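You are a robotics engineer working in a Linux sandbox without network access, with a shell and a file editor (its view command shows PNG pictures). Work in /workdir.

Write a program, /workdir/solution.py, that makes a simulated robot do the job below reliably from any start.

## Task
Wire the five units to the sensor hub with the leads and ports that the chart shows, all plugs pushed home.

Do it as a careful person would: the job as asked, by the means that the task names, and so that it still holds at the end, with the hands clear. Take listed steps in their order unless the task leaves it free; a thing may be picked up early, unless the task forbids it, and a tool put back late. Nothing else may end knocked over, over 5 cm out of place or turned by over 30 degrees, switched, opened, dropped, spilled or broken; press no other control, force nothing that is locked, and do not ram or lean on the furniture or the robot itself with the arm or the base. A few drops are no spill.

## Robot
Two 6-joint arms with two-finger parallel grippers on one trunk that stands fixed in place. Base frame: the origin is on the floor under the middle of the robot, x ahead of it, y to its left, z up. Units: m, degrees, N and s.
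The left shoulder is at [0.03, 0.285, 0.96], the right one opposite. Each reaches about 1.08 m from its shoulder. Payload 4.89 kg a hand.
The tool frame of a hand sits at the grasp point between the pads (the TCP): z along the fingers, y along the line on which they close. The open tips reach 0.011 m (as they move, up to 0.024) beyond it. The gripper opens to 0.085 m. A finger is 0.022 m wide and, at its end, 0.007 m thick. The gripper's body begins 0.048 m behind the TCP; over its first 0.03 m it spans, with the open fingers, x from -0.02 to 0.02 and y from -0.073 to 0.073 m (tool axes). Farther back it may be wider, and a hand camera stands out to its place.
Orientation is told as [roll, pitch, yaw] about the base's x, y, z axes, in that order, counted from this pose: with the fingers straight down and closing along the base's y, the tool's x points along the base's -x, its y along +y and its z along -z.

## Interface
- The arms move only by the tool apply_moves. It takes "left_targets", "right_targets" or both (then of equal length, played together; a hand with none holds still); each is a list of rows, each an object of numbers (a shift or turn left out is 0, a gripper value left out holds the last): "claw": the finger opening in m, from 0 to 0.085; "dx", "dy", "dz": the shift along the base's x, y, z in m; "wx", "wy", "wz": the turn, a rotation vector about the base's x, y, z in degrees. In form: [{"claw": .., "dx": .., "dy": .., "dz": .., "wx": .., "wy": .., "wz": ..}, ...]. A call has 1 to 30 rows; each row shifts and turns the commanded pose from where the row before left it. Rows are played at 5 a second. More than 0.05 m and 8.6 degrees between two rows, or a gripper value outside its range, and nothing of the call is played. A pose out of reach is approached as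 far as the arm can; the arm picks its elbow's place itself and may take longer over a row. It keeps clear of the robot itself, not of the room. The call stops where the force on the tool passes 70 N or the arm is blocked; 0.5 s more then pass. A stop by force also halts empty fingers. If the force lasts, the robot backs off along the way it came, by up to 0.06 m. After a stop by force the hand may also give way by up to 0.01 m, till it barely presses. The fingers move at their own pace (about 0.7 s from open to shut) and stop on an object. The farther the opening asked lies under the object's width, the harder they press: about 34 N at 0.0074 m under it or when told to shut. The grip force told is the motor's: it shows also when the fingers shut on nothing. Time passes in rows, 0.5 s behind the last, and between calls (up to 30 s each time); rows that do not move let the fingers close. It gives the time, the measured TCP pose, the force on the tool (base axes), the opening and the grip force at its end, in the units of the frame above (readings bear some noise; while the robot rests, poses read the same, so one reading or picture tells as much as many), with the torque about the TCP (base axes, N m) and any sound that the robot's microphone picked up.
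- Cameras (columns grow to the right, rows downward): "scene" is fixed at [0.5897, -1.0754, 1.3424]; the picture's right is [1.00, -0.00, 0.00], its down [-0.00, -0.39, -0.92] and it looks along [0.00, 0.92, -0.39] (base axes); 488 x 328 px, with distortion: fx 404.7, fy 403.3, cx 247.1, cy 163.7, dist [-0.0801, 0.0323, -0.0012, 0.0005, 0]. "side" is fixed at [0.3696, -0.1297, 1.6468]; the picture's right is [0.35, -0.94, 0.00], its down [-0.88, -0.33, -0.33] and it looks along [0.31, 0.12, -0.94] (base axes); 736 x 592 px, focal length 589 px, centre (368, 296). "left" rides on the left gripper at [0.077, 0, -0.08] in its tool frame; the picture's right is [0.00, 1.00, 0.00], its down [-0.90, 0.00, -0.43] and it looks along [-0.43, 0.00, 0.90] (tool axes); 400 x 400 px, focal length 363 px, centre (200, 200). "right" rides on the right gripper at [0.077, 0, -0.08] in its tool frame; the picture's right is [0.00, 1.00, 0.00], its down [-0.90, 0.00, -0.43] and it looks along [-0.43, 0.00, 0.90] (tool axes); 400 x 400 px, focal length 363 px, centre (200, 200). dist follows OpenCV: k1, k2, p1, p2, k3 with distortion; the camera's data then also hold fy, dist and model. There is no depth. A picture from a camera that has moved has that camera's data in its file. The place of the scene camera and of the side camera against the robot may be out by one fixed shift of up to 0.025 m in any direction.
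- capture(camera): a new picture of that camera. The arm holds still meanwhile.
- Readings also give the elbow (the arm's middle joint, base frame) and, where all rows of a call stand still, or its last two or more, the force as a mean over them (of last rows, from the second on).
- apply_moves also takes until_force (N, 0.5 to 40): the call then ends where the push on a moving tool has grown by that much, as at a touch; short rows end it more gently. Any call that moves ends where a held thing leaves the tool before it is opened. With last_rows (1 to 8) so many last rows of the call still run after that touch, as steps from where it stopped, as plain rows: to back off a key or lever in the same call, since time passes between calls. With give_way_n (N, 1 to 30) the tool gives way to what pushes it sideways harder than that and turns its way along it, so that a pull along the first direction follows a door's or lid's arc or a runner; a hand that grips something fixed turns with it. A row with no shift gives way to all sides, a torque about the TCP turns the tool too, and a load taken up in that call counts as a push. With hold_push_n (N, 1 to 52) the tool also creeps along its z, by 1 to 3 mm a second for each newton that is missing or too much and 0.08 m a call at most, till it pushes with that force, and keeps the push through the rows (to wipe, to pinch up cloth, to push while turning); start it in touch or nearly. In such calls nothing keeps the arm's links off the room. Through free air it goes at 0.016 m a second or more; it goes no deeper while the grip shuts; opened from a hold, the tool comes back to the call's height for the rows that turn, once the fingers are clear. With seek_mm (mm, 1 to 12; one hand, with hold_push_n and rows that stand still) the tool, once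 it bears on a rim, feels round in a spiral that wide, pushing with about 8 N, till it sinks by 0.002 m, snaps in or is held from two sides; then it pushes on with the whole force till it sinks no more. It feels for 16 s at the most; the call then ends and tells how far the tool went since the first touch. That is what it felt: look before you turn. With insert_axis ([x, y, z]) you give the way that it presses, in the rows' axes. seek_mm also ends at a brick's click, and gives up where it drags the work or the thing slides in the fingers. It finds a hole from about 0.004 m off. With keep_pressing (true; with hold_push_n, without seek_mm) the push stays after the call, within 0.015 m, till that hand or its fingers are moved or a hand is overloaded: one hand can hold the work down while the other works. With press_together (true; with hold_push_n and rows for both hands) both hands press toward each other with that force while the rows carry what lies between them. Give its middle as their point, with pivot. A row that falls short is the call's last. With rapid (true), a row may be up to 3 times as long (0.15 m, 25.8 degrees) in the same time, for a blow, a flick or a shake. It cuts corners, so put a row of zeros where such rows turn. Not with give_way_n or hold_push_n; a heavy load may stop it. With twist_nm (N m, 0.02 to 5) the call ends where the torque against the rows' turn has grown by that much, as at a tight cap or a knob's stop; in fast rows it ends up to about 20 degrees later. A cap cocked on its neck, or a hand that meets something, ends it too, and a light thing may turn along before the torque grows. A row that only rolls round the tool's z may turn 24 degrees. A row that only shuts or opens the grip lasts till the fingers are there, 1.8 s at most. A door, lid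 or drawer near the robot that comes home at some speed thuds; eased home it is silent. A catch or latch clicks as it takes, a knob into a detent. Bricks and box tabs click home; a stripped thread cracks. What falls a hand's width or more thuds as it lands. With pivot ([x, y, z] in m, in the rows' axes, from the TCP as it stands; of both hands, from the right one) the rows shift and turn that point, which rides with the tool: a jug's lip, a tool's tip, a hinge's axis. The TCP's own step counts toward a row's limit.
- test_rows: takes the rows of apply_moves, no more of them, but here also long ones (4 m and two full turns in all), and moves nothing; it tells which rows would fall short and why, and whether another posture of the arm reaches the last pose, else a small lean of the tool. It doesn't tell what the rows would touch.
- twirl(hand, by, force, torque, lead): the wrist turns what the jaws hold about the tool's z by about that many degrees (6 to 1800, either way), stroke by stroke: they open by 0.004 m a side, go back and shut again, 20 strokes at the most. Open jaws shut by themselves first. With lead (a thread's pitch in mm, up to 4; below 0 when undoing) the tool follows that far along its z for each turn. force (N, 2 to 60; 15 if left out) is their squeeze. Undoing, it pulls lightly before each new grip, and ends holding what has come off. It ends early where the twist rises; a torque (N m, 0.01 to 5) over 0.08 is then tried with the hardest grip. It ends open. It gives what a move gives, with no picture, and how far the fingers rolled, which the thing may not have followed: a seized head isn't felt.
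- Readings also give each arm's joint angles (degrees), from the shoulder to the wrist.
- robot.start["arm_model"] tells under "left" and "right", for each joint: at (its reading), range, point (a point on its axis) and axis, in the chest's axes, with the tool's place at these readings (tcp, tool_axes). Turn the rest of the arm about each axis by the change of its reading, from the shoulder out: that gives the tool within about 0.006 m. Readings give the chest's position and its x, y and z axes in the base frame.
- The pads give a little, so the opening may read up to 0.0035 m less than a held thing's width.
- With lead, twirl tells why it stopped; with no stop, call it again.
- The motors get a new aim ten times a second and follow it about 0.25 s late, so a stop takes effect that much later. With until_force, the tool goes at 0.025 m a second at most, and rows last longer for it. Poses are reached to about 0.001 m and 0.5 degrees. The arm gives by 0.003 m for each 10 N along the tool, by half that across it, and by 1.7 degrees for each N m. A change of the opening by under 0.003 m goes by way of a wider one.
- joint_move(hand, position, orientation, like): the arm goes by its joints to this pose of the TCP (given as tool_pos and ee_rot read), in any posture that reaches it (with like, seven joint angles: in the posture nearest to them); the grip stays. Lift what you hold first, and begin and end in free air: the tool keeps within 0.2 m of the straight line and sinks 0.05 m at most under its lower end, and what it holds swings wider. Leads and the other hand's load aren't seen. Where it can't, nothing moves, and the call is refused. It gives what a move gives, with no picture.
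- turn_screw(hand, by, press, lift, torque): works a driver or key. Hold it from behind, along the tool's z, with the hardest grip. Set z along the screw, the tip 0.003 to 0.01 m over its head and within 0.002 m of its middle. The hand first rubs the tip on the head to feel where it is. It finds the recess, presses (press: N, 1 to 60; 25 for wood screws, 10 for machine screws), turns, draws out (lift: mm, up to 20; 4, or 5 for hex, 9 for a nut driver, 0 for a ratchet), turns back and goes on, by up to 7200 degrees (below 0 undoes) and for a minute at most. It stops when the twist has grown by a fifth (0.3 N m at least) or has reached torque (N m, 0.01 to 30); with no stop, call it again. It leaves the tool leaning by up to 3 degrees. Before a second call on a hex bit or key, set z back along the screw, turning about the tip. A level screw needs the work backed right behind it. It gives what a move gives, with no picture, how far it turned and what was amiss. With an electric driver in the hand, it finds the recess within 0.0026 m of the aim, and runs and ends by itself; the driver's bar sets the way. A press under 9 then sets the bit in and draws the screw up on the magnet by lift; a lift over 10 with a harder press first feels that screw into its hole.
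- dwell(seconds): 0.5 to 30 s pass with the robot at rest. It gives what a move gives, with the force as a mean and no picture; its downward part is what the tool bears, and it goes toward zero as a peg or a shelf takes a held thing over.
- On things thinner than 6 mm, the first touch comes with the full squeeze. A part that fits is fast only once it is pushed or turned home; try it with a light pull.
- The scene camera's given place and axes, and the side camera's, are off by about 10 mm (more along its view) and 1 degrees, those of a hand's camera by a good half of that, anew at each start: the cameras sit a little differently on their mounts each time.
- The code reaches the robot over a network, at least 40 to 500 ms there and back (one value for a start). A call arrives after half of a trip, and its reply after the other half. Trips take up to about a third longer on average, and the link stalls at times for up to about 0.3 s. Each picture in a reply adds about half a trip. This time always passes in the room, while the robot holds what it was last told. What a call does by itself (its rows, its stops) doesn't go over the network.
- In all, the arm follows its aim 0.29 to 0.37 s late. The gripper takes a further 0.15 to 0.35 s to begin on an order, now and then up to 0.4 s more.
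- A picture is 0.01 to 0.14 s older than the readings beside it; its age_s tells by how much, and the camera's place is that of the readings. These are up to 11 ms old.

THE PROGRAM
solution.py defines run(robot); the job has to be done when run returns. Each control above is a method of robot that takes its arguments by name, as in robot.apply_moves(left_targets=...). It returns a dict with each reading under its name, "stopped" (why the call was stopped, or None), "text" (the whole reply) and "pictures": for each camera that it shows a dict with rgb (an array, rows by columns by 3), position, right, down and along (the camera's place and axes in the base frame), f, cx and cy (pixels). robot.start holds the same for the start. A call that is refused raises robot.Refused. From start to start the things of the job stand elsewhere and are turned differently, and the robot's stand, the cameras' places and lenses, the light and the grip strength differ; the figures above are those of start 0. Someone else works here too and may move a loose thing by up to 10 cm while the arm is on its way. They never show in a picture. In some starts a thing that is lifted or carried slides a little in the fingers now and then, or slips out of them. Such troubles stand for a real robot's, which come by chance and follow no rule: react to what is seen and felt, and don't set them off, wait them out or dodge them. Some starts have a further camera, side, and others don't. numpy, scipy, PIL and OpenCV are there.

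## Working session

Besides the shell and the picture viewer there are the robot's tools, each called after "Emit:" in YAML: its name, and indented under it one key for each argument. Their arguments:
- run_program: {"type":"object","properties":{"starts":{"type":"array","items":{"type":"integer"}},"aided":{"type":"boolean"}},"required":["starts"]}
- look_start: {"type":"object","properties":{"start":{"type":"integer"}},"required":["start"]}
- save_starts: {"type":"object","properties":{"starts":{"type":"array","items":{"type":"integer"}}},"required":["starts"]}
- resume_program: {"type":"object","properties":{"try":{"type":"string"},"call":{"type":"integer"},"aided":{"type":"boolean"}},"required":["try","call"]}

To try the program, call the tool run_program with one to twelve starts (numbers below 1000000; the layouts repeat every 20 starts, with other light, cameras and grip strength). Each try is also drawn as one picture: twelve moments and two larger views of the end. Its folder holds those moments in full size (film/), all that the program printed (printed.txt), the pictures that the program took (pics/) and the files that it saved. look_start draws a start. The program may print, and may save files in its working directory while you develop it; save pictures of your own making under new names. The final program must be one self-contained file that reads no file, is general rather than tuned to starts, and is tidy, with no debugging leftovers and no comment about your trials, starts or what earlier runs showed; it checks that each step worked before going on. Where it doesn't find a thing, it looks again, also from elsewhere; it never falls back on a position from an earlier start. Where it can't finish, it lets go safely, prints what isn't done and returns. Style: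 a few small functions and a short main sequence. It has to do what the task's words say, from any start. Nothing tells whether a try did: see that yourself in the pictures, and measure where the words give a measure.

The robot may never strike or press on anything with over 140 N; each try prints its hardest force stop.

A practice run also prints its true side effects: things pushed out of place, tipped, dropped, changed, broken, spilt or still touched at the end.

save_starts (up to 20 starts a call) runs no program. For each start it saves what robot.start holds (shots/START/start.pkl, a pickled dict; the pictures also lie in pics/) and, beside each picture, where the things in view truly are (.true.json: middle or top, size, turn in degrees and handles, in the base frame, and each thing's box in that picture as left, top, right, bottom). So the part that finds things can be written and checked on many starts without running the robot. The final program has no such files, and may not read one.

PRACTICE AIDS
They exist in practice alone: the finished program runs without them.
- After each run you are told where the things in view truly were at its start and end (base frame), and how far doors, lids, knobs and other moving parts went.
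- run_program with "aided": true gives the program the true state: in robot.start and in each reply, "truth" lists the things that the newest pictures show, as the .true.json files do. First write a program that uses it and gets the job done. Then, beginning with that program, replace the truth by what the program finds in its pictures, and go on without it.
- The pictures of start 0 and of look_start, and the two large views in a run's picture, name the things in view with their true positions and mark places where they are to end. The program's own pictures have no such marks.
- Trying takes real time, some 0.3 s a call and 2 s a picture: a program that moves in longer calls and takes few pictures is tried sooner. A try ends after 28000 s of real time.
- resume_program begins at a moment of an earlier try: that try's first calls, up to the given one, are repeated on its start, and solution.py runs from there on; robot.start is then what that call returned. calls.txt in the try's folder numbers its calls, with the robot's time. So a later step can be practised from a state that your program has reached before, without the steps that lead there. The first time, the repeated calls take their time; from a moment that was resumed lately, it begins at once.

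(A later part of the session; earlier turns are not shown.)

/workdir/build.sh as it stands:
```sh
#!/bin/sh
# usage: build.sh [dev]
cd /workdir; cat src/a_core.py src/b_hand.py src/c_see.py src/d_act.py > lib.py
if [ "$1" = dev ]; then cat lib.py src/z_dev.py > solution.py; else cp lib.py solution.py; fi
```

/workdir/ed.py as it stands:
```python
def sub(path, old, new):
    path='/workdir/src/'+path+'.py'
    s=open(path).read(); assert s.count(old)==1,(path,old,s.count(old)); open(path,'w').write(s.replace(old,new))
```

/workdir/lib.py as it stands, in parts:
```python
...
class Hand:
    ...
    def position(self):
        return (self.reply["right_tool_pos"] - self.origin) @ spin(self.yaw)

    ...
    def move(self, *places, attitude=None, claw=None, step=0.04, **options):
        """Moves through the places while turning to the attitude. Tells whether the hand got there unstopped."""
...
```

```bash
cd /workdir && grep -A9 "c174\] connect" runs/019_start193/log.txt | cut -c1-220; echo ----; grep -A9 "c318\] connect" runs/019_start132/log.txt | cut -c1-220; echo; for f in runs/01[4579]_*/log.txt; do awk -v F=$f '/take_plug/{t=1;n=0} t{n++; if($0~/stopped in row/ && n<6){print F, substr($0,1,200); t=0} if(n>6)t=0}' $f; done | cut -c1-230
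```

```text
  [389s c174] connect B red [-0.2035, 0.102, 0.007, 11.6667, 0.0] 0 1
    [389s c174] take_plug B red [-0.2035, 0.102, 0.007, 11.6667, 0.0] 0
      mv c176 to [-0.2134, 0.1, 0.0777] err [-0.7 -0.5 -0.6] att [11.8 14.9 -0.1] F [-0.1 -0.4 -0.1] op 0.0237  
      still_there V177 red [-0.2035, 0.102, 0.007, 11.6667, 0.0] = True
      mv c178 to [-0.2134, 0.1, 0.0277] err [1.2 1.5 4.4] att [11.8 14.9 -0.2] F [0.3 0.3 0.6] op 0.0237  stopped in row 12 (right hand): the force on the tool changed by as much as was asked; the
      grip c179 0.0237 -> 0.0237 0.1 F [ 0.3  0.4 -0.6]  
      mv c180 to [-0.2123, 0.1014, 0.1022] err [ 0.1 -0.3  0.1] att [11.8 14.9 -0.1] F [ 1.1 -0.6 -0.7] op 0.0237  
    = None
  = False
  lying V182 ([-0.193, 0.071, 0.007, 0.0, 0.0] 0.9136)
----
  [628s c318] connect B blue [-0.1697, -0.1784, 0.007, 32.3333, 0.0] 0 8
    [628s c318] take_plug B blue [-0.1697, -0.1784, 0.007, 32.3333, 0.0] 0
      mv c320 to [-0.1783, -0.1838, 0.0777] err [-0.3  0.4  0.4] att [32.2 15.   0.1] F [ 0.5  0.1 -0.4] op 0.0231  
      still_there V321 blue [-0.1697, -0.1784, 0.007, 32.3333, 0.0] = True
      mv c322 to [-0.1783, -0.1838, 0.0277] err [-0.1 -0.2  1.8] att [32.2 15.   0.1] F [ 0.2 -0.2  1.2] op 0.0231  stopped in row 14 (right hand): the force on the tool changed by as much as was asked; the
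      grip c323 0.0231 -> 0.0231 0.1 F [-0.6 -0.1  0.4]  
      mv c324 to [-0.1784, -0.1838, 0.0995] err [-0.2  0.1  0. ] att [32.2 15.   0.1] F [ 0.1  0.4 -0.8] op 0.0231  
    = None
  = False
  lying V326 ([-0.1701, -0.1783, 0.007, 32.3333, 0.0] 0.9022)

runs/014_start67/log.txt       mv c224 to [-0.2501, -0.1225, 0.027] err [ 0.3 -0.9 -0.7] att [32.3 14.8 -0.1] F [ 0.1 -0.2  0.2] op 0.023  stopped in row 13 (right hand): the force on the tool changed by as much as was asked;
runs/015_start86/log.txt       mv c75 to [-0.2553, -0.0208, 0.0277] err [-0.5 -0.6  4.7] att [-59.9  14.9   0. ] F [-0.8 -0.6  0.4] op 0.0233  stopped in row 12 (right hand): the force on the tool changed by as much as was as
runs/015_start89/log.txt       mv c299 to [-0.1224, -0.1241, 0.03] err [-0.9 -0.9  5.6] att [60.  15.3  0. ] F [0.4 0.5 0.9] op 0.0229  stopped in row 12 (right hand): the force on the tool changed by as much as was asked; th
runs/015_start93/log.txt       mv c167 to [-0.1243, 0.0614, 0.03] err [ 6.3 -8.6  1. ] att [-62.   14.9   0.1] F [ 2.2 -1.2  0.8] op 0.0229  stopped in row 11 (right hand): the force on the tool changed by as much as was aske
runs/015_start93/log.txt       mv c216 to [-0.1251, 0.0558, 0.03] err [ 2.3 -6.2  1.6] att [-76.1  15.2   0.1] F [ 1.3 -1.3 -0.1] op 0.0231  stopped in row 11 (right hand): the force on the tool changed by as much as was aske
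runs/015_start93/log.txt       mv c373 to [-0.1306, 0.0538, 0.03] err [ 3.7 -9.5  0.7] att [-71.7  15.3   0.3] F [ 2.3 -1.6  0.9] op 0.0229  stopped in row 12 (right hand): the force on the tool changed by as much as was aske
runs/015_start93/log.txt       mv c435 to [-0.1344, 0.04, 0.03] err [ 3.4 -5.9  1.2] att [-62.2  15.2   0.2] F [ 2.5 -1.1 -0.1] op 0.0223  stopped in row 9 (right hand): the force on the tool changed by as much as was asked; 
runs/015_start93/log.txt       mv c475 to [-0.1342, 0.0395, 0.03] err [ 2.6 -4.7  1. ] att [-62.3  15.3   0.1] F [ 2.7 -0.6  0.8] op 0.0226  stopped in row 9 (right hand): the force on the tool changed by as much as was asked
runs/015_start93/log.txt       mv c516 to [-0.1362, 0.0395, 0.03] err [ 3.4 -5.   0.8] att [-62.3  15.4   0.2] F [ 2.3 -0.3  1.2] op 0.0233  stopped in row 9 (right hand): the force on the tool changed by as much as was asked
runs/015_start93/log.txt       mv c639 to [-0.1359, 0.0382, 0.03] err [ 3.7 -3.6  0.6] att [-59.6  15.4   0. ] F [ 2.1 -1.6  0.3] op 0.0225  stopped in row 9 (right hand): the force on the tool changed by as much as was asked
runs/015_start93/log.txt       mv c662 to [-0.1467, 0.0551, 0.03] err [ 7.3 10.5  1.3] att [62.3 15.  -0.3] F [3.8 0.4 0.8] op 0.0228  stopped in row 11 (right hand): the force on the tool changed by as much as was asked; the
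runs/017_start129/log.txt       mv c330 to [-0.2434, -0.0094, 0.0277] err [-0.4  0.7  4.6] att [-87.5  14.7   0.1] F [-0.1 -0.2  1. ] op 0.0236  stopped in row 12 (right hand): the force on the tool changed by as much as was a
runs/017_start129/log.txt       mv c342 to [-0.243, -0.0099, 0.0277] err [-0.1 -0.1  4.5] att [-89.8  14.9  -0.1] F [ 0.1  0.4 -0.2] op 0.0232  stopped in row 12 (right hand): the force on the tool changed by as much as was as
runs/017_start133/log.txt       mv c95 to [-0.2171, -0.071, 0.0277] err [ 0.7 -2.  -1.5] att [-92.4  14.8   0. ] F [ 0.4 -0.4 -0.3] op 0.0227  stopped in row 14 (right hand): the force on the tool changed by as much as was ask
runs/019_start132/log.txt       mv c322 to [-0.1783, -0.1838, 0.0277] err [-0.1 -0.2  1.8] att [32.2 15.   0.1] F [ 0.2 -0.2  1.2] op 0.0231  stopped in row 14 (right hand): the force on the tool changed by as much as was aske
runs/019_start173/log.txt       mv c111 to [-0.1678, 0.1909, 0.0277] err [ 1.8 -0.  -1.5] att [37.2 15.1 -0.1] F [-0.5  0.5  0.4] op 0.0233  stopped in row 14 (right hand): the force on the tool changed by as much as was asked
runs/019_start193/log.txt       mv c178 to [-0.2134, 0.1, 0.0277] err [1.2 1.5 4.4] att [11.8 14.9 -0.2] F [0.3 0.3 0.6] op 0.0237  stopped in row 12 (right hand): the force on the tool changed by as much as was asked; the
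```

```bash
cd /workdir && python3 - <<'E'
from ed import sub
sub('d_act','''def take_plug(bench, colour, pose, ahead):''','''def feel_to(hand, place, attitude):
    """Moves gently to a place just above the mat. A touch below it is only the mat, met by an arm that overshot."""
    for _ in range(2):
        arrived = hand.move(place, attitude=attitude, step=0.005, until_force=5)
        if arrived or hand.position[2] > place[2]:
            break
    return arrived


def take_plug(bench, colour, pose, ahead):''')
sub('d_act','''        if all(hand.move(place, attitude=attitude, step=0.005, until_force=5) for place in way):''','''        if all(feel_to(hand, place, attitude) for place in way):''')
E
./build.sh dev && python3 -c "import lib" && cp -r src src_020
```

```text
(no output)
```

Emit:
run_program:
  starts: [233,253,273,293,229,220,224,227,232,225,231,249]

```text
start 233: the program ran to its end; ended at 1006 s after 519 calls; force stops 0; side effects: none; picture: runs/020_start233/film.png
truly, at the start (base frame, m): green lead middle [0.5, 0.035, 0.746]; green plug middle [0.489, 0.141, 0.747], turned -9.0 degrees; green plug middle [0.547, 0.134, 0.748], turned -14.0 degrees; red lead middle [0.514, 0.051, 0.76]; red plug middle [0.594, 0.114, 0.747], turned -98.0 degrees; red plug middle [0.619, 0.068, 0.748], turned 8.0 degrees; white lead middle [0.846, -0.222, 0.743]; white plug middle [0.859, -0.115, 0.747], turned -22.0 degrees; white plug middle [0.909, -0.135, 0.747], turned -22.0 degrees; blue lead middle [0.724, -0.187, 0.743]; blue plug middle [0.732, -0.081, 0.747], turned -19.0 degrees; blue plug middle [0.783, -0.099, 0.747], turned -19.0 degrees; yellow lead middle [0.686, -0.072, 0.743]; yellow plug middle [0.72, 0.029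, 0.747], turned -34.0 degrees; yellow plug middle [0.765, -0.001, 0.747], turned -34.0 degrees
truly, at the end (base frame, m): green lead middle [0.575, 0.13, 0.761]; green plug middle [0.576, 0.261, 0.78], turned -45.0 degrees; green plug middle [0.706, 0.131, 0.78], turned -45.0 degrees; red lead middle [0.628, 0.083, 0.778]; red plug middle [0.629, 0.208, 0.78], turned -4.0 degrees; red plug middle [0.757, 0.08, 0.78], turned 135.0 degrees; white lead middle [0.8, -0.086, 0.763]; white plug middle [0.782, 0.054, 0.78], turned -45.0 degrees; white plug middle [0.94, -0.103, 0.78], turned -45.0 degrees; blue lead middle [0.749, -0.033, 0.762]; blue plug middle [0.731, 0.105, 0.78], turned -45.0 degrees; blue plug middle [0.887, -0.05, 0.78], turned -45.0 degrees; yellow lead middle [0.697, 0.019, 0.76]; yellow plug middle [0.68, 0.156, 0.78], turned -45.0 degrees; yellow plug middle [0.834, 0.003, 0.78], turned -45.0 degrees

start 253: the program ran to its end; ended at 806 s after 380 calls; force stops 0; side effects: none; picture: runs/020_start253/film.png
truly, at the start (base frame, m): green lead middle [0.5, 0.035, 0.746]; green plug middle [0.489, 0.141, 0.747], turned -9.0 degrees; green plug middle [0.547, 0.134, 0.748], turned -14.0 degrees; red lead middle [0.514, 0.051, 0.76]; red plug middle [0.594, 0.114, 0.747], turned -98.0 degrees; red plug middle [0.619, 0.068, 0.748], turned 8.0 degrees; white lead middle [0.846, -0.222, 0.743]; white plug middle [0.859, -0.115, 0.747], turned -22.0 degrees; white plug middle [0.909, -0.135, 0.747], turned -22.0 degrees; blue lead middle [0.724, -0.187, 0.743]; blue plug middle [0.732, -0.081, 0.747], turned -19.0 degrees; blue plug middle [0.783, -0.099, 0.747], turned -19.0 degrees; yellow lead middle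 [0.686, -0.072, 0.743]; yellow plug middle [0.72, 0.029, 0.747], turned -34.0 degrees; yellow plug middle [0.765, -0.001, 0.747], turned -34.0 degrees; wiring chart middle [0.9, 0.221, 0.873], turned -45.0 degrees
truly, at the end (base frame, m): green lead middle [0.575, 0.13, 0.761]; green plug middle [0.576, 0.261, 0.78], turned -45.0 degrees; green plug middle [0.706, 0.131, 0.78], turned -45.0 degrees; red lead middle [0.626, 0.081, 0.764]; red plug middle [0.757, 0.08, 0.78], turned 135.0 degrees; red plug middle [0.629, 0.208, 0.78], turned 135.0 degrees; white lead middle [0.8, -0.087, 0.765]; white plug middle [0.782, 0.054, 0.78], turned -44.0 degrees; white plug middle [0.94, -0.103, 0.78], turned -45.0 degrees; blue lead middle [0.747, -0.032, 0.765]; blue plug middle [0.731, 0.105, 0.779], turned -45.0 degrees; blue plug middle [0.887, -0.05, 0.78], turned -45.0 degrees; yellow lead middle [0.697, 0.019, 0.759]; yellow plug middle [0.68, 0.156, 0.78], turned -45.0 degrees; yellow plug middle [0.834, 0.003, 0.78], turned -45.0 degrees

start 273: the program ran to its end; ended at 1173 s after 573 calls; force stops 0; side effects: none; picture: runs/020_start273/film.png
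truly, at the start (base frame, m): green lead middle [0.5, 0.035, 0.746]; green plug middle [0.489, 0.141, 0.747], turned -9.0 degrees; green plug middle [0.547, 0.134, 0.748], turned -14.0 degrees; red lead middle [0.514, 0.051, 0.76]; red plug middle [0.594, 0.114, 0.747], turned -98.0 degrees; red plug middle [0.619, 0.068, 0.748], turned 8.0 degrees; white lead middle [0.846, -0.222, 0.743]; white plug middle [0.859, -0.115, 0.747], turned -22.0 degrees; white plug middle [0.909, -0.135, 0.747], turned -22.0 degrees; blue lead middle [0.724, -0.187, 0.743]; blue plug middle [0.732, -0.081, 0.747], turned -19.0 degrees; blue plug middle [0.783, -0.099, 0.747], turned -19.0 degrees; yellow lead middle [0.686, -0.072, 0.743]; yellow plug middle [0.72, 0.029, 0.747], turned -34.0 degrees; yellow plug middle [0.765, -0.001, 0.747], turned -34.0 degrees; wiring chart middle [0.9, 0.221, 0.873], turned -45.0 degrees
truly, at the end (base frame, m): green lead middle [0.594, 0.12, 0.759]; green plug middle [0.576, 0.26, 0.78], turned -42.0 degrees; green plug middle [0.706, 0.131, 0.78], turned -45.0 degrees; red lead middle [0.657, 0.091, 0.78]; red plug middle [0.757, 0.08, 0.781], turned 18.0 degrees; red plug middle [0.629, 0.208, 0.78], turned 135.0 degrees; white lead middle [0.8, -0.086, 0.763]; white plug middle [0.782, 0.054, 0.78], turned -45.0 degrees; white plug middle [0.94, -0.103, 0.78], turned -45.0 degrees; blue lead middle [0.741, -0.013, 0.762]; blue plug middle [0.73, 0.106, 0.78], turned -49.0 degrees; blue plug middle [0.886, -0.05, 0.78], turned -48.0 degrees; yellow lead middle [0.705, 0.02, 0.758]; yellow plug middle [0.681, 0.156, 0.78], turned -43.0 degrees; yellow plug middle [0.834, 0.003, 0.78], turned -45.0 degrees

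start 293: the program ran to its end; ended at 672 s after 331 calls; force stops 0; side effects: none; picture: runs/020_start293/film.png
truly, at the start (base frame, m): green lead middle [0.5, 0.035, 0.746]; green plug middle [0.489, 0.141, 0.747], turned -9.0 degrees; green plug middle [0.547, 0.134, 0.748], turned -14.0 degrees; red lead middle [0.514, 0.051, 0.76]; red plug middle [0.594, 0.114, 0.747], turned -98.0 degrees; red plug middle [0.619, 0.068, 0.748], turned 8.0 degrees; white lead middle [0.846, -0.222, 0.743]; white plug middle [0.859, -0.115, 0.747], turned -22.0 degrees; white plug middle [0.909, -0.135, 0.747], turned -22.0 degrees; blue lead middle [0.724, -0.187, 0.743]; blue plug middle [0.732, -0.081, 0.747], turned -19.0 degrees; blue plug middle [0.783, -0.099, 0.747], turned -19.0 degrees; yellow lead middle [0.686, -0.072, 0.743]; yellow plug middle [0.72, 0.029, 0.747], turned -34.0 degrees; yellow plug middle [0.765, -0.001, 0.747], turned -34.0 degrees
truly, at the end (base frame, m): green lead middle [0.576, 0.13, 0.761]; green plug middle [0.576, 0.261, 0.78], turned -45.0 degrees; green plug middle [0.706, 0.131, 0.78], turned -45.0 degrees; red lead middle [0.628, 0.075, 0.769]; red plug middle [0.629, 0.208, 0.78], turned -95.0 degrees; red plug middle [0.756, 0.08, 0.781], turned 24.0 degrees; white lead middle [0.8, -0.087, 0.766]; white plug middle [0.782, 0.054, 0.78], turned -44.0 degrees; white plug middle [0.94, -0.103, 0.78], turned -45.0 degrees; blue lead middle [0.748, -0.033, 0.768]; blue plug middle [0.731, 0.105, 0.78], turned -45.0 degrees; blue plug middle [0.887, -0.05, 0.78], turned -45.0 degrees; yellow lead middle [0.696, 0.019, 0.759]; yellow plug middle [0.68, 0.156, 0.78], turned -45.0 degrees; yellow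 plug middle [0.834, 0.003, 0.78], turned -45.0 degrees

start 229: the program ran to its end; ended at 657 s after 332 calls; force stops 0; side effects: none; picture: runs/020_start229/film.png
truly, at the start (base frame, m): green lead middle [0.466, 0.031, 0.743]; green plug middle [0.476, 0.138, 0.747], turned -20.0 degrees; green plug middle [0.527, 0.119, 0.747], turned -20.0 degrees; red lead middle [0.565, -0.012, 0.743]; red plug middle [0.604, 0.088, 0.747], turned -36.0 degrees; red plug middle [0.648, 0.057, 0.747], turned -36.0 degrees; white lead middle [0.763, -0.172, 0.744]; white plug middle [0.855, -0.113, 0.747], turned -71.0 degrees; white plug middle [0.86, -0.15, 0.747], turned -58.0 degrees; blue lead middle [0.736, -0.107, 0.744]; blue plug middle [0.773, -0.001, 0.747], turned -33.0 degrees; blue plug middle [0.819, -0.044, 0.747], turned -36.0 degrees; yellow lead middle [0.621, -0.081, 0.743]; yellow plug middle [0.691, 0.001, 0.747], turned -55.0 degrees; yellow plug middle [0.721, -0.043, 0.747], turned -53.0 degrees; wiring chart middle [0.9, 0.221, 0.873], turned -45.0 degrees
truly, at the end (base frame, m): green lead middle [0.575, 0.13, 0.759]; green plug middle [0.576, 0.261, 0.78], turned -45.0 degrees; green plug middle [0.706, 0.131, 0.78], turned -45.0 degrees; red lead middle [0.626, 0.078, 0.761]; red plug middle [0.629, 0.208, 0.78], turned -45.0 degrees; red plug middle [0.757, 0.08, 0.78], turned -45.0 degrees; white lead middle [0.8, -0.086, 0.764]; white plug middle [0.782, 0.054, 0.78], turned -45.0 degrees; white plug middle [0.94, -0.103, 0.78], turned -45.0 degrees; blue lead middle [0.751, -0.034, 0.76]; blue plug middle [0.732, 0.105, 0.78], turned -43.0 degrees; blue plug middle [0.887, -0.05, 0.78], turned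 -45.0 degrees; yellow lead middle [0.696, 0.018, 0.761]; yellow plug middle [0.68, 0.156, 0.78], turned -45.0 degrees; yellow plug middle [0.834, 0.003, 0.78], turned -45.0 degrees

start 220: the program ran to its end; ended at 850 s after 376 calls; force stops 0; side effects: none; picture: runs/020_start220/film.png
truly, at the start (base frame, m): green lead middle [0.422, 0.099, 0.743]; green plug middle [0.498, 0.175, 0.747], turned -59.0 degrees; green plug middle [0.525, 0.128, 0.747], turned -59.0 degrees; red lead middle [0.529, 0.006, 0.744]; red plug middle [0.573, 0.113, 0.747], turned -31.0 degrees; red plug middle [0.598, 0.073, 0.748], turned -26.0 degrees; white lead middle [0.778, -0.264, 0.743]; white plug middle [0.797, -0.158, 0.747], turned -24.0 degrees; white plug middle [0.846, -0.18, 0.747], turned -24.0 degrees; blue lead middle [0.621, -0.13, 0.743]; blue plug middle [0.707, -0.066, 0.747], turned -68.0 degrees; blue plug middle [0.727, -0.116, 0.747], turned -68.0 degrees; yellow lead middle [0.605, -0.015, 0.744]; yellow plug middle [0.682, 0.058, 0.747], turned -60.0 degrees; yellow plug middle [0.709, 0.012, 0.747], turned -62.0 degrees; wiring chart middle [0.895, 0.218, 0.873], turned -46.0 degrees
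truly, at the end (base frame, m): green lead middle [0.575, 0.129, 0.762]; green plug middle [0.576, 0.261, 0.78], turned -45.0 degrees; green plug middle [0.706, 0.131, 0.78], turned -45.0 degrees; red lead middle [0.628, 0.074, 0.76]; red plug middle [0.629, 0.206, 0.78], turned -41.0 degrees; red plug middle [0.756, 0.08, 0.78], turned -48.0 degrees; white lead middle [0.8, -0.086, 0.763]; white plug middle [0.782, 0.054, 0.78], turned -45.0 degrees; white plug middle [0.94, -0.103, 0.78], turned -45.0 degrees; blue lead middle [0.749, -0.032, 0.76]; blue plug middle [0.731, 0.105, 0.78], turned -45.0 degrees; blue plug middle [0.887, -0.05, 0.78], turned -45.0 degrees; yellow lead middle [0.695, 0.019, 0.765]; yellow plug middle [0.68, 0.156, 0.78], turned -45.0 degrees; yellow plug middle [0.834, 0.003, 0.78], turned -45.0 degrees

start 224: the program ran to its end; ended at 643 s after 341 calls; force stops 0; side effects: none; picture: runs/020_start224/film.png
truly, at the start (base frame, m): green lead middle [0.418, 0.073, 0.743]; green plug middle [0.492, 0.15, 0.747], turned -58.0 degrees; green plug middle [0.521, 0.104, 0.747], turned -58.0 degrees; red lead middle [0.521, -0.048, 0.744]; red plug middle [0.54, 0.058, 0.747], turned -24.0 degrees; red plug middle [0.584, 0.037, 0.747], turned -22.0 degrees; white lead middle [0.697, -0.31, 0.743]; white plug middle [0.715, -0.204, 0.747], turned -24.0 degrees; white plug middle [0.764, -0.226, 0.747], turned -24.0 degrees; blue lead middle [0.718, -0.16, 0.743]; blue plug middle [0.765, -0.083, 0.747], turned -24.0 degrees; blue plug middle [0.815, -0.105, 0.747], turned -24.0 degrees; yellow lead middle [0.573, -0.061, 0.744]; yellow plug middle [0.647, 0.016, 0.747], turned -59.0 degrees; yellow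 plug middle [0.675, -0.03, 0.747], turned -58.0 degrees; wiring chart middle [0.862, 0.185, 0.873], turned -42.0 degrees
truly, at the end (base frame, m): green lead middle [0.539, 0.094, 0.762]; green plug middle [0.54, 0.226, 0.78], turned -45.0 degrees; green plug middle [0.67, 0.095, 0.78], turned -45.0 degrees; red lead middle [0.593, 0.041, 0.76]; red plug middle [0.594, 0.172, 0.78], turned -43.0 degrees; red plug middle [0.721, 0.045, 0.78], turned -46.0 degrees; white lead middle [0.766, -0.121, 0.761]; white plug middle [0.747, 0.019, 0.78], turned -45.0 degrees; white plug middle [0.904, -0.139, 0.78], turned -45.0 degrees; blue lead middle [0.708, -0.061, 0.766]; blue plug middle [0.696, 0.07, 0.78], turned -45.0 degrees; blue plug middle [0.851, -0.086, 0.78], turned -45.0 degrees; yellow lead middle [0.659, -0.017, 0.766]; yellow plug middle [0.645, 0.121, 0.78], turned -45.0 degrees; yellow plug middle [0.798, -0.033, 0.78], turned -45.0 degrees

start 227: the program ran to its end; ended at 720 s after 361 calls; force stops 0; side effects: none; picture: runs/020_start227/film.png
truly, at the start (base frame, m): green lead middle [0.457, 0.162, 0.743]; green plug middle [0.529, 0.241, 0.747], turned -57.0 degrees; green plug middle [0.559, 0.196, 0.747], turned -57.0 degrees; red lead middle [0.546, 0.009, 0.744]; red plug middle [0.563, 0.12, 0.747], turned -22.0 degrees; red plug middle [0.607, 0.089, 0.747], turned -18.0 degrees; white lead middle [0.802, -0.271, 0.743]; white plug middle [0.827, -0.167, 0.747], turned -28.0 degrees; white plug middle [0.875, -0.192, 0.747], turned -28.0 degrees; blue lead middle [0.688, -0.093, 0.743]; blue plug middle [0.76, -0.014, 0.747], turned -57.0 degrees; blue plug middle [0.789, -0.059, 0.747], turned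 -57.0 degrees; yellow lead middle [0.63, -0.006, 0.744]; yellow plug middle [0.705, 0.07, 0.747], turned -57.0 degrees; yellow plug middle [0.733, 0.024, 0.747], turned -61.0 degrees; wiring chart middle [0.905, 0.225, 0.873], turned -45.0 degrees
truly, at the end (base frame, m): green lead middle [0.576, 0.128, 0.76]; green plug middle [0.576, 0.26, 0.78], turned -43.0 degrees; green plug middle [0.706, 0.131, 0.779], turned -45.0 degrees; red lead middle [0.626, 0.078, 0.761]; red plug middle [0.629, 0.208, 0.78], turned -45.0 degrees; red plug middle [0.757, 0.08, 0.78], turned -45.0 degrees; white lead middle [0.8, -0.086, 0.763]; white plug middle [0.782, 0.054, 0.78], turned -45.0 degrees; white plug middle [0.94, -0.103, 0.78], turned -45.0 degrees; blue lead middle [0.748, -0.032, 0.762]; blue plug middle [0.731, 0.105, 0.78], turned -45.0 degrees; blue plug middle [0.887, -0.05, 0.78], turned -45.0 degrees; yellow lead middle [0.694, 0.019, 0.759]; yellow plug middle [0.681, 0.155, 0.78], turned -42.0 degrees; yellow plug middle [0.833, 0.003, 0.78], turned -48.0 degrees

start 232: the program ran to its end; ended at 1605 s after 746 calls; force stops 0; side effects: none; picture: runs/020_start232/film.png
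truly, at the start (base frame, m): green lead middle [0.406, 0.023, 0.744]; green plug middle [0.473, 0.108, 0.747], turned -54.0 degrees; green plug middle [0.505, 0.063, 0.747], turned -51.0 degrees; red lead middle [0.48, 0.008, 0.743]; red plug middle [0.575, 0.057, 0.747], turned -77.0 degrees; red plug middle [0.587, 0.004, 0.747], turned -77.0 degrees; white lead middle [0.603, -0.242, 0.742]; white plug middle [0.681, -0.168, 0.748], turned -61.0 degrees; white plug middle [0.707, -0.216, 0.747], turned -61.0 degrees; blue lead middle [0.679, -0.18, 0.751]; blue plug middle [0.719, -0.109, 0.747], turned -19.0 degrees; blue plug middle [0.77, -0.128, 0.747], turned -20.0 degrees; yellow lead middle [0.606, -0.056, 0.743]; yellow plug middle [0.632, 0.05, 0.747], turned -34.0 degrees; yellow plug middle [0.677, 0.02, 0.747], turned -34.0 degrees; wiring chart middle [0.865, 0.186, 0.873], turned -45.0 degrees
truly, at the end (base frame, m): green lead middle [0.54, 0.094, 0.76]; green plug middle [0.54, 0.226, 0.78], turned -45.0 degrees; green plug middle [0.67, 0.095, 0.78], turned -45.0 degrees; red lead middle [0.591, 0.043, 0.761]; red plug middle [0.593, 0.173, 0.78], turned -45.0 degrees; red plug middle [0.721, 0.045, 0.78], turned -45.0 degrees; white lead middle [0.763, -0.12, 0.76]; white plug middle [0.747, 0.018, 0.78], turned -42.0 degrees; white plug middle [0.903, -0.138, 0.78], turned -49.0 degrees; blue lead middle [0.737, -0.026, 0.779]; blue plug middle [0.696, 0.07, 0.78], turned -45.0 degrees; blue plug middle [0.851, -0.085, 0.78], turned -46.0 degrees; yellow lead middle [0.662, -0.019, 0.764]; yellow plug middle [0.645, 0.121, 0.78], turned -45.0 degrees; yellow plug middle [0.798, -0.032, 0.78], turned -46.0 degrees

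start 225: the program ran to its end; ended at 749 s after 349 calls; force stops 0; side effects: none; picture: runs/020_start225/film.png
truly, at the start (base frame, m): green lead middle [0.536, 0.01, 0.743]; green plug middle [0.536, 0.113, 0.747], turned -19.0 degrees; green plug middle [0.598, 0.105, 0.747], turned -23.0 degrees; red lead middle [0.553, -0.027, 0.745]; red plug middle [0.646, 0.026, 0.747], turned -70.0 degrees; red plug middle [0.653, -0.003, 0.747], turned -64.0 degrees; white lead middle [0.84, -0.224, 0.743]; white plug middle [0.889, -0.128, 0.747], turned -41.0 degrees; white plug middle [0.929, -0.163, 0.747], turned -41.0 degrees; blue lead middle [0.777, -0.131, 0.743]; blue plug middle [0.827, -0.036, 0.747], turned -42.0 degrees; blue plug middle [0.867, -0.073, 0.747], turned -42.0 degrees; yellow lead middle [0.665, -0.103, 0.743]; yellow plug middle [0.736, -0.023, 0.747], turned -56.0 degrees; yellow plug middle [0.766, -0.068, 0.747], turned -56.0 degrees; wiring chart middle [0.929, 0.179, 0.873], turned -46.0 degrees
truly, at the end (base frame, m): green lead middle [0.61, 0.094, 0.762]; green plug middle [0.611, 0.226, 0.78], turned -45.0 degrees; green plug middle [0.741, 0.095, 0.78], turned -45.0 degrees; red lead middle [0.662, 0.043, 0.76]; red plug middle [0.664, 0.173, 0.78], turned -45.0 degrees; red plug middle [0.792, 0.044, 0.78], turned -45.0 degrees; white lead middle [0.835, -0.122, 0.765]; white plug middle [0.818, 0.019, 0.78], turned -45.0 degrees; white plug middle [0.975, -0.139, 0.78], turned -45.0 degrees; blue lead middle [0.784, -0.069, 0.764]; blue plug middle [0.767, 0.07, 0.78], turned -45.0 degrees; blue plug middle [0.922, -0.086, 0.78], turned -45.0 degrees; yellow lead middle [0.73, -0.016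, 0.765]; yellow plug middle [0.716, 0.121, 0.78], turned -45.0 degrees; yellow plug middle [0.869, -0.033, 0.78], turned -45.0 degrees

start 231: the program ran to its end; ended at 746 s after 346 calls; force stops 0; side effects: none; picture: runs/020_start231/film.png
truly, at the start (base frame, m): green lead middle [0.46, 0.087, 0.743]; green plug middle [0.542, 0.157, 0.747], turned -64.0 degrees; green plug middle [0.565, 0.108, 0.747], turned -64.0 degrees; red lead middle [0.586, 0.028, 0.743]; red plug middle [0.672, 0.092, 0.747], turned -68.0 degrees; red plug middle [0.692, 0.042, 0.747], turned -68.0 degrees; white lead middle [0.811, -0.234, 0.743]; white plug middle [0.856, -0.137, 0.747], turned -40.0 degrees; white plug middle [0.898, -0.171, 0.747], turned -40.0 degrees; blue lead middle [0.744, -0.124, 0.743]; blue plug middle [0.799, -0.035, 0.747], turned -44.0 degrees; blue plug middle [0.839, -0.071, 0.747], turned -49.0 degrees; yellow lead middle [0.669, -0.081, 0.743]; yellow plug middle [0.723, 0.012, 0.747], turned -45.0 degrees; yellow plug middle [0.761, -0.027, 0.747], turned -45.0 degrees
truly, at the end (base frame, m): green lead middle [0.611, 0.095, 0.759]; green plug middle [0.611, 0.226, 0.78], turned -45.0 degrees; green plug middle [0.741, 0.095, 0.78], turned -45.0 degrees; red lead middle [0.662, 0.043, 0.76]; red plug middle [0.664, 0.173, 0.78], turned -45.0 degrees; red plug middle [0.792, 0.045, 0.78], turned -45.0 degrees; white lead middle [0.835, -0.121, 0.764]; white plug middle [0.818, 0.019, 0.78], turned -45.0 degrees; white plug middle [0.975, -0.139, 0.78], turned -45.0 degrees; blue lead middle [0.783, -0.068, 0.763]; blue plug middle [0.767, 0.07, 0.779], turned -44.0 degrees; blue plug middle [0.922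, -0.086, 0.78], turned -45.0 degrees; yellow lead middle [0.731, -0.017, 0.762]; yellow plug middle [0.716, 0.121, 0.78], turned -45.0 degrees; yellow plug middle [0.869, -0.033, 0.78], turned -45.0 degrees

start 249: the program ran to its end; ended at 690 s after 380 calls; force stops 0; side effects: none; picture: runs/020_start249/film.png
truly, at the start (base frame, m): green lead middle [0.466, 0.031, 0.743]; green plug middle [0.476, 0.138, 0.747], turned -20.0 degrees; green plug middle [0.527, 0.119, 0.747], turned -20.0 degrees; red lead middle [0.565, -0.012, 0.743]; red plug middle [0.604, 0.088, 0.747], turned -36.0 degrees; red plug middle [0.648, 0.057, 0.747], turned -36.0 degrees; white lead middle [0.763, -0.172, 0.744]; white plug middle [0.855, -0.113, 0.747], turned -71.0 degrees; white plug middle [0.86, -0.15, 0.747], turned -58.0 degrees; blue lead middle [0.736, -0.107, 0.744]; blue plug middle [0.773, -0.001, 0.747], turned -33.0 degrees; blue plug middle [0.819, -0.044, 0.747], turned -36.0 degrees; yellow lead middle [0.621, -0.081, 0.743]; yellow plug middle [0.691, 0.001, 0.747], turned -55.0 degrees; yellow plug middle [0.721, -0.043, 0.747], turned -53.0 degrees; wiring chart middle [0.9, 0.221, 0.873], turned -45.0 degrees
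truly, at the end (base frame, m): green lead middle [0.575, 0.13, 0.76]; green plug middle [0.576, 0.261, 0.78], turned -45.0 degrees; green plug middle [0.706, 0.131, 0.78], turned -45.0 degrees; red lead middle [0.626, 0.078, 0.76]; red plug middle [0.629, 0.208, 0.78], turned -45.0 degrees; red plug middle [0.757, 0.08, 0.78], turned -45.0 degrees; white lead middle [0.8, -0.086, 0.765]; white plug middle [0.782, 0.054, 0.78], turned -45.0 degrees; white plug middle [0.94, -0.103, 0.78], turned -45.0 degrees; blue lead middle [0.75, -0.034, 0.762]; blue plug middle [0.731, 0.105, 0.78], turned -44.0 degrees; blue plug middle [0.887, -0.05, 0.78], turned -46.0 degrees; yellow lead middle [0.695, 0.018, 0.764]; yellow plug middle [0.681, 0.156, 0.78], turned -44.0 degrees; yellow plug middle [0.834, 0.003, 0.78], turned -45.0 degrees
```

```bash
cd /workdir && python3 summ.py 020 && cat runs/020_*/printed.txt | head
```

```text
020_start220 | BLUE: P@42 t C4@62 h s1 C8@80 h | YELLOW: crowded crowded | RED: C1@114 h s1 C5@133 h | GREEN: P@153 t C0@174 h s1 C3@191 h | YELLOW: P@212 t P@231 t P@250 t C2@270 h s1 C7@289 h | WHITE: P@305 t C9@325 h s1 C6@342 h | INSPECT@355 ok END 850.1 n=10
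020_start224 | WHITE: C9@49 h s1 C6@68 h | RED: C1@90 h s1 C5@113 h | GREEN: P@139 t C0@159 h s1 C3@179 h | YELLOW: P@203 t C2@227 h s1 C7@244 h | BLUE: P@260 t C8@281 h s1 C4@303 h | INSPECT@316 ok END 642.9 n=10
020_start225 S | RED: P@47 t C1@68 h s1 C5@85 h | GREEN: P@105 t C0@125 h s1 C3@142 h | YELLOW: P@162 t C2@182 h s1 C7@199 h | BLUE: P@218 t C8@239 h s1 C4@257 h | WHITE: S P@273 t S S C9@295 h S s1 C6@314 h | INSPECT@327 ok END 749.0 n=10
020_start227 | YELLOW: S C2@51 h s1 S C7@73 h | GREEN: P@97 t C0@118 h s1 C3@136 h SEEK | RED: P@162 t C1@183 h s1 C5@201 h | BLUE: P@225 t C4@246 h s1 C8@265 h | WHITE: S P@281 t C9@305 h s1 C6@326 h | INSPECT@339 ok END 719.6 n=10
020_start229 | GREEN: P@45 t C0@67 h s1 C3@84 h | YELLOW: P@105 t crowded C7@129 h s1 C2@148 h | BLUE: S C8@171 h s1 S C4@189 h | RED: P@208 t C1@228 h s1 C5@246 h | WHITE: P@261 t C9@281 h s1 C6@298 h | INSPECT@311 ok END 657.3 n=10
020_start231 S | GREEN: P@44 t C0@65 h s1 crowded C3@82+5 h | RED: P@102 t C1@124 h s1 C5@141 h | YELLOW: P@160 t C2@180 h s1 C7@197 h | BLUE: P@218 t C4@239 h s1 C8@257 h | WHITE: P@273 t S C9@294 h S s1 C6@312 h | INSPECT@325 ok END 745.5 n=10
020_start232 | WHITE: crowded NOGRASP | GREEN: P@56 t P@74 t C0@95 h s1 crowded C3@115+5 h | WHITE: crowded NOGRASP P@142 t C6@162 h s1 C9@180 h | RED: P@200 t C1@220 h s1 C5@238 h | YELLOW: P@257 t C2@277 h s1 C7@294 h | BLUE: P@311 t P@330 t P@348 t crowded NOGRASP C8@370+25 F1 | BLUE: crowded NOGRASP P@388 P@390 t P@409 crowded NOGRASP C8@415+20 F1 | BLUE: crowded NOGRASP P@434 t P@452 P@454 t crowded NOGRASP C8@476+20 F1 | BLUE: crowded NOGRASP P@494 P@496 t  crowded NOGRASP | BLUE: crowded NOGRASP P@530 P@532 t P@551 crowded NOGRASP | BLUE: P@561 t P@579 P@581 t crowded NOGRASP C8@603+10 F1 | BLUE: P@615 P@617 t P@635 crowded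 NOGRASP C8@641+25 F1 | BLUE: P@653 t P@673 P@675 t C8@695 h s1 C4@712 h | INSPECT@725 ok END 1604.4 n=10
020_start233 | YELLOW: P@44 t C7@64 h s1 C2@81 h | GREEN: C0@103 h s1 S C3@121 h | RED: P@143 t C1@163 F1 P@171 t P@189 t crowded crowded C1@211+20 h s1 NOGRASP s1 | BLUE: P@237 t C8@258 h s1 C4@276 h | RED: s1 NOGRASP s1 P@301 s1 NOGRASP s1 P@310 s1 NOGRASP s1 P@318 s1 NOGRASP s1 | WHITE: S P@329 t C9@349 h s1 C6@367 h | RED: s1 NOGRASP s1 P@387 s1 NOGRASP s1 P@395 s1 NOGRASP s1 P@403 s1 NOGRASP s1 start_over@411 HEARD pop c417 | INSPECT@423 0.3 EMPTY ok | RED: C5@446 h s1 crowded C1@464+5 BADHOLD F2 s1 crowded C1@483+5 h | INSPECT@498 ok END 1005.6 n=10
020_start249 | GREEN: P@47 t C0@69 h s1 C3@89 h | YELLOW: P@109 t P@130 P@132 C2@137 F1 | RED: P@155 t C1@177 h s1 C5@198 h | YELLOW: C2@221 h s1 C7@240 h | BLUE: S C8@265 h s1 S C4@284 h | WHITE: P@301 t C9@322 h s1 C6@341 h | INSPECT@357 ok END 689.5 n=10
020_start253 | YELLOW: P@42 t C2@62 h s1 C7@81 h | GREEN: C0@102 h s1 S C3@120 h | RED: P@141 t C1@161 F1 P@169 t s1 haul_in@194 P@194 t C1@214 h s1 C5@231 h | BLUE: P@250 t C8@271 h s1 C4@289 h | WHITE: S P@305 t C9@325 h s1 C6@345 h | INSPECT@358 ok END 806.2 n=10
020_start273 | YELLOW: P@41 t C7@62 h s1 C2@79 h | GREEN: C0@101 h s1 S C3@119 h | RED: P@138 t GONE F2 P@147 t P@165 t crowded C5@187 h s1 crowded C1@204+20 BADHOLD F2 s1 NOGRASP s1 | BLUE: P@233 t C8@253 h s1 C4@270 h | RED: s1 NOGRASP s1 P@293 t F2 s1 NOGRASP s1 P@311 t s1 NOGRASP s1 P@336 t s1 NOGRASP s1 | WHITE: S P@362 t C9@382 h s1 C6@400 h | RED: s1 NOGRASP s1 P@419 s1 NOGRASP s1 P@427 s1 NOGRASP s1 P@433 s1 NOGRASP s1 start_over@439 HEARD pop c445 | INSPECT@451 ok EMPTY ok | RED: C1@473 h s1 NOGRASP s1 P@492 t GONE F2 s1 NOGRASP s1 P@505 t GONE F2 s1 NOGRASP s1 P@518 t GONE F2 s1 NOGRASP s1 |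 RED: s1 crowded C5@537+5 h | INSPECT@551 ok END 1173.4 n=10
020_start293 S | YELLOW: P@46 t C2@67 h s1 C7@85 h | GREEN: C0@107 h s1 S C3@125 h | RED: P@144 t C1@164 h s1 C5@181 h | BLUE: P@202 t C8@222 h s1 C4@242 h | WHITE: P@258 t C9@279 h s1 C6@297 h | INSPECT@310 ok END 671.4 n=10
```

```bash
cd /workdir && cat show.py | head -40; grep -n "search B blue" runs/020_start232/log.txt | sed 's/.*= (V\([0-9]*\).*/\1/' | tr '\n' ','
```

```text
import sys,glob,numpy as np,cv2,pickle,functools
from PIL import Image, ImageDraw
@functools.lru_cache(None)
def index(d):
    P=pickle.load(open(f'runs/{d}/log.pkl','rb')); F=sorted(glob.glob(f'runs/{d}/pics/*_right.png'),key=lambda f:int(f.split('/')[-1].split('_')[0]))[1:]
    F=F if len(F)==len(P['views']) else sorted(glob.glob(f'runs/{d}/pics/*_right.png'),key=lambda f:int(f.split('/')[-1].split('_')[0]))[-len(P['views']):]
    assert len(F)==len(P['views']),(len(F),len(P['views']))
    return {v['n']:(v,f) for v,f in zip(P['views'],F)},P
def view(d,n):
    import lib
    v,f=index(d)[0][n]
    V=lib.View(dict(rgb=np.array(Image.open(f).convert('RGB')),position=v['position'],right=v['axes'][:,0],down=v['axes'][:,1],along=v['axes'][:,2],f=v['focal'][0],fy=v['focal'][1],cx=v['centre'][0],cy=v['centre'][1]))
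    b=index(d)[1]['bench']
    if b and 'mat_tint' in b: V.labels=lib.label_leads(V,b['mat_tint'])
    V.info=v; return V
def bench(d):
    import lib
    b=lib.Bench.__new__(lib.Bench); b.__dict__.update(pickle.loads(pickle.dumps(index(d)[1]['bench']))); return b
def sheet(ims,labels,cols=4,path='v/a.png',size=400):
    rows=(len(ims)+cols-1)//cols
    M=Image.new('RGB',(size*cols,size*rows))
    for i,(im,l) in enumerate(zip(ims,labels)):
        im=Image.fromarray(np.ascontiguousarray(im)).rotate(180).resize((size,size)); ImageDraw.Draw(im).text((3,3),l,fill=(255,0,255))
        M.paste(im,(size*(i%cols),size*(i//cols)))
    M.save(path)
def parse(args):
    items=[]
    for a in args:
        d,ns=a.split(':'); r,s=d.split('_'); d=f'{r}_start{s}'
        for n in ns.split(','):
            if '-' in n: lo,hi=map(int,n.split('-')); items+=[(d,k) for k in index(d)[0] if lo<=k<=hi]
            else: items.append((d,min(index(d)[0],key=lambda k:abs(k-int(n)-0.1))))
    return items
if __name__=='__main__':
    items=parse(sys.argv[1:])
    sheet([np.array(Image.open(index(d)[0][n][1]).convert('RGB')) for d,n in items],[f'{d} {n}' for d,n in items],cols=4 if len(items)<=12 else 5,size=360 if len(items)<=12 else 300)
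311,330,348,366,380,382,388,390,409,411,426,428,434,452,454,472,486,488,494,496,514,516,522,524,530,532,551,553,559,561,579,581,599,613,615,617,635,637,651,653,673,675,693,710,
```

```bash
cd /workdir && python3 show.py 020_232:311,330,348,366,380,409,426,452,472,514,551,579,599,635,673,693,710,726
```

```text
(no output)
```

View /workdir/v/a.png

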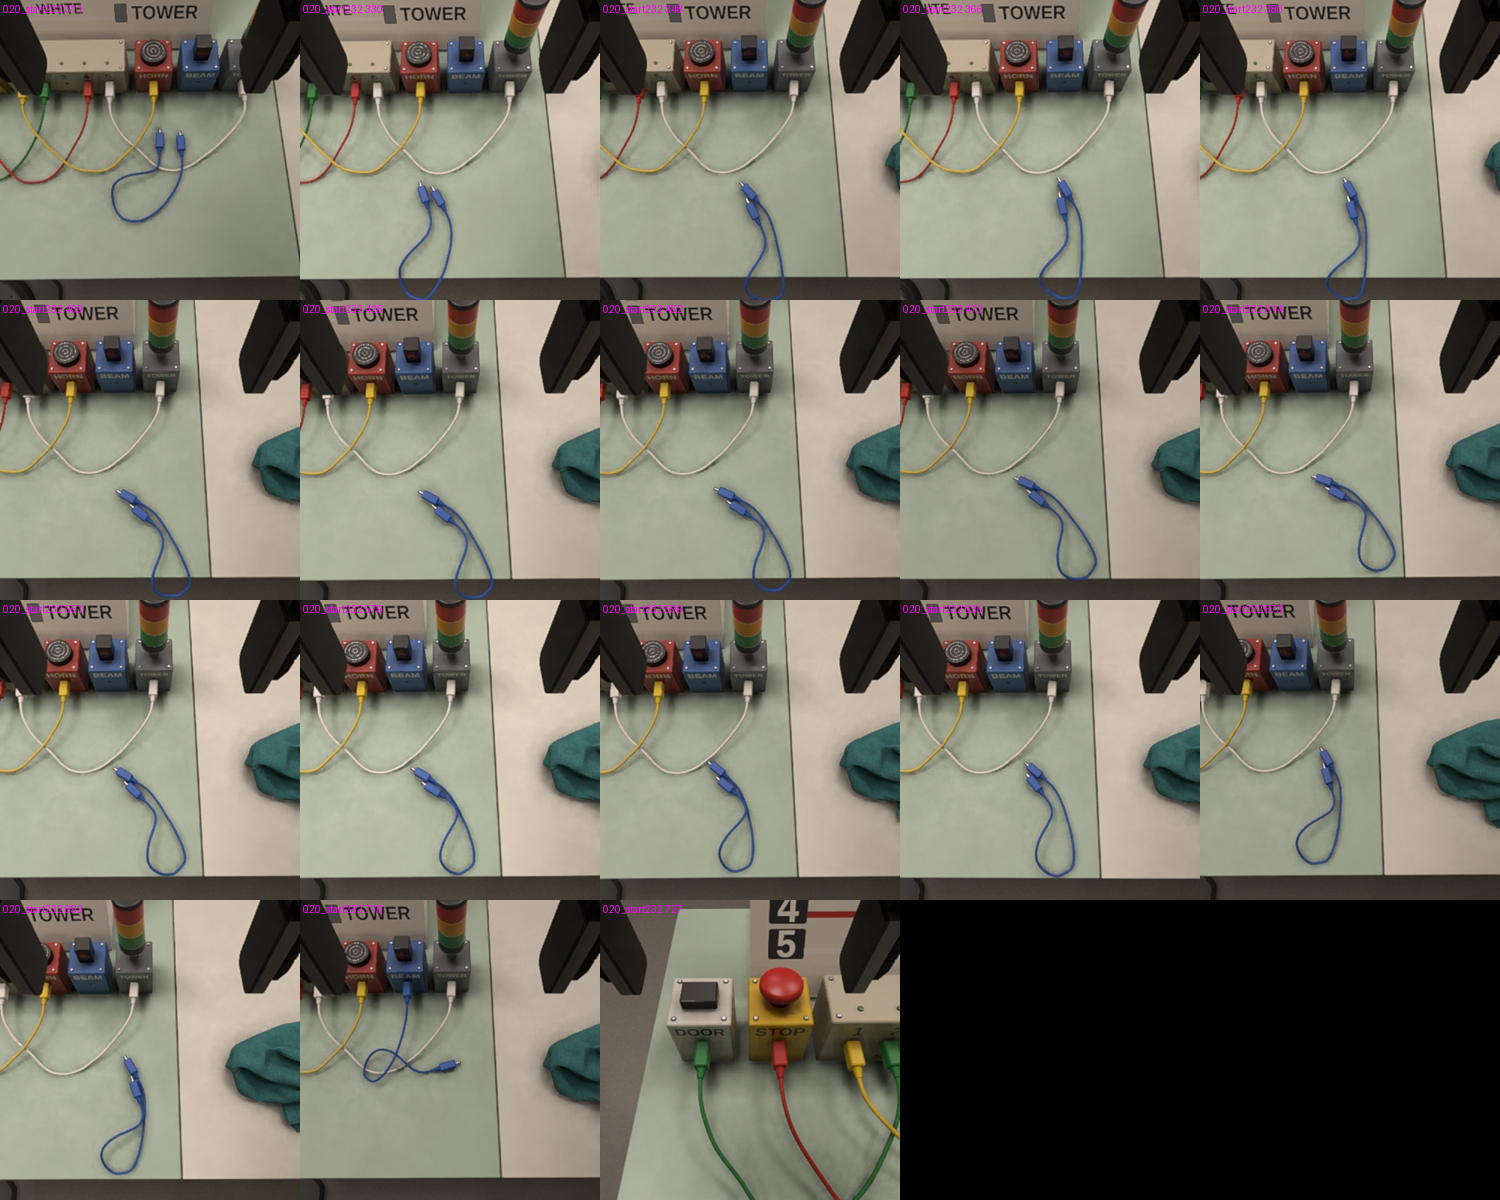

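```bash
cd /workdir && for s in 233 273 253; do grep "search B red" runs/020_start$s/log.txt | sed 's/.*= (V\([0-9]*\).*/\1/' | tr '\n' ','; echo; done; python3 show.py 020_233:143,171,189,207,227,296,385,441,460,479 020_273:138,147,165,183,201,216,309,334,416,487
```

```text
143,161,171,189,207,227,231,297,301,305,310,314,318,322,326,383,387,391,395,399,403,407,411,443,462,481,
138,147,165,183,202,223,227,289,293,307,311,331,336,354,359,415,419,423,427,429,433,435,439,471,488,492,501,505,514,518,528,533,535,
141,159,169,187,212,229,
```

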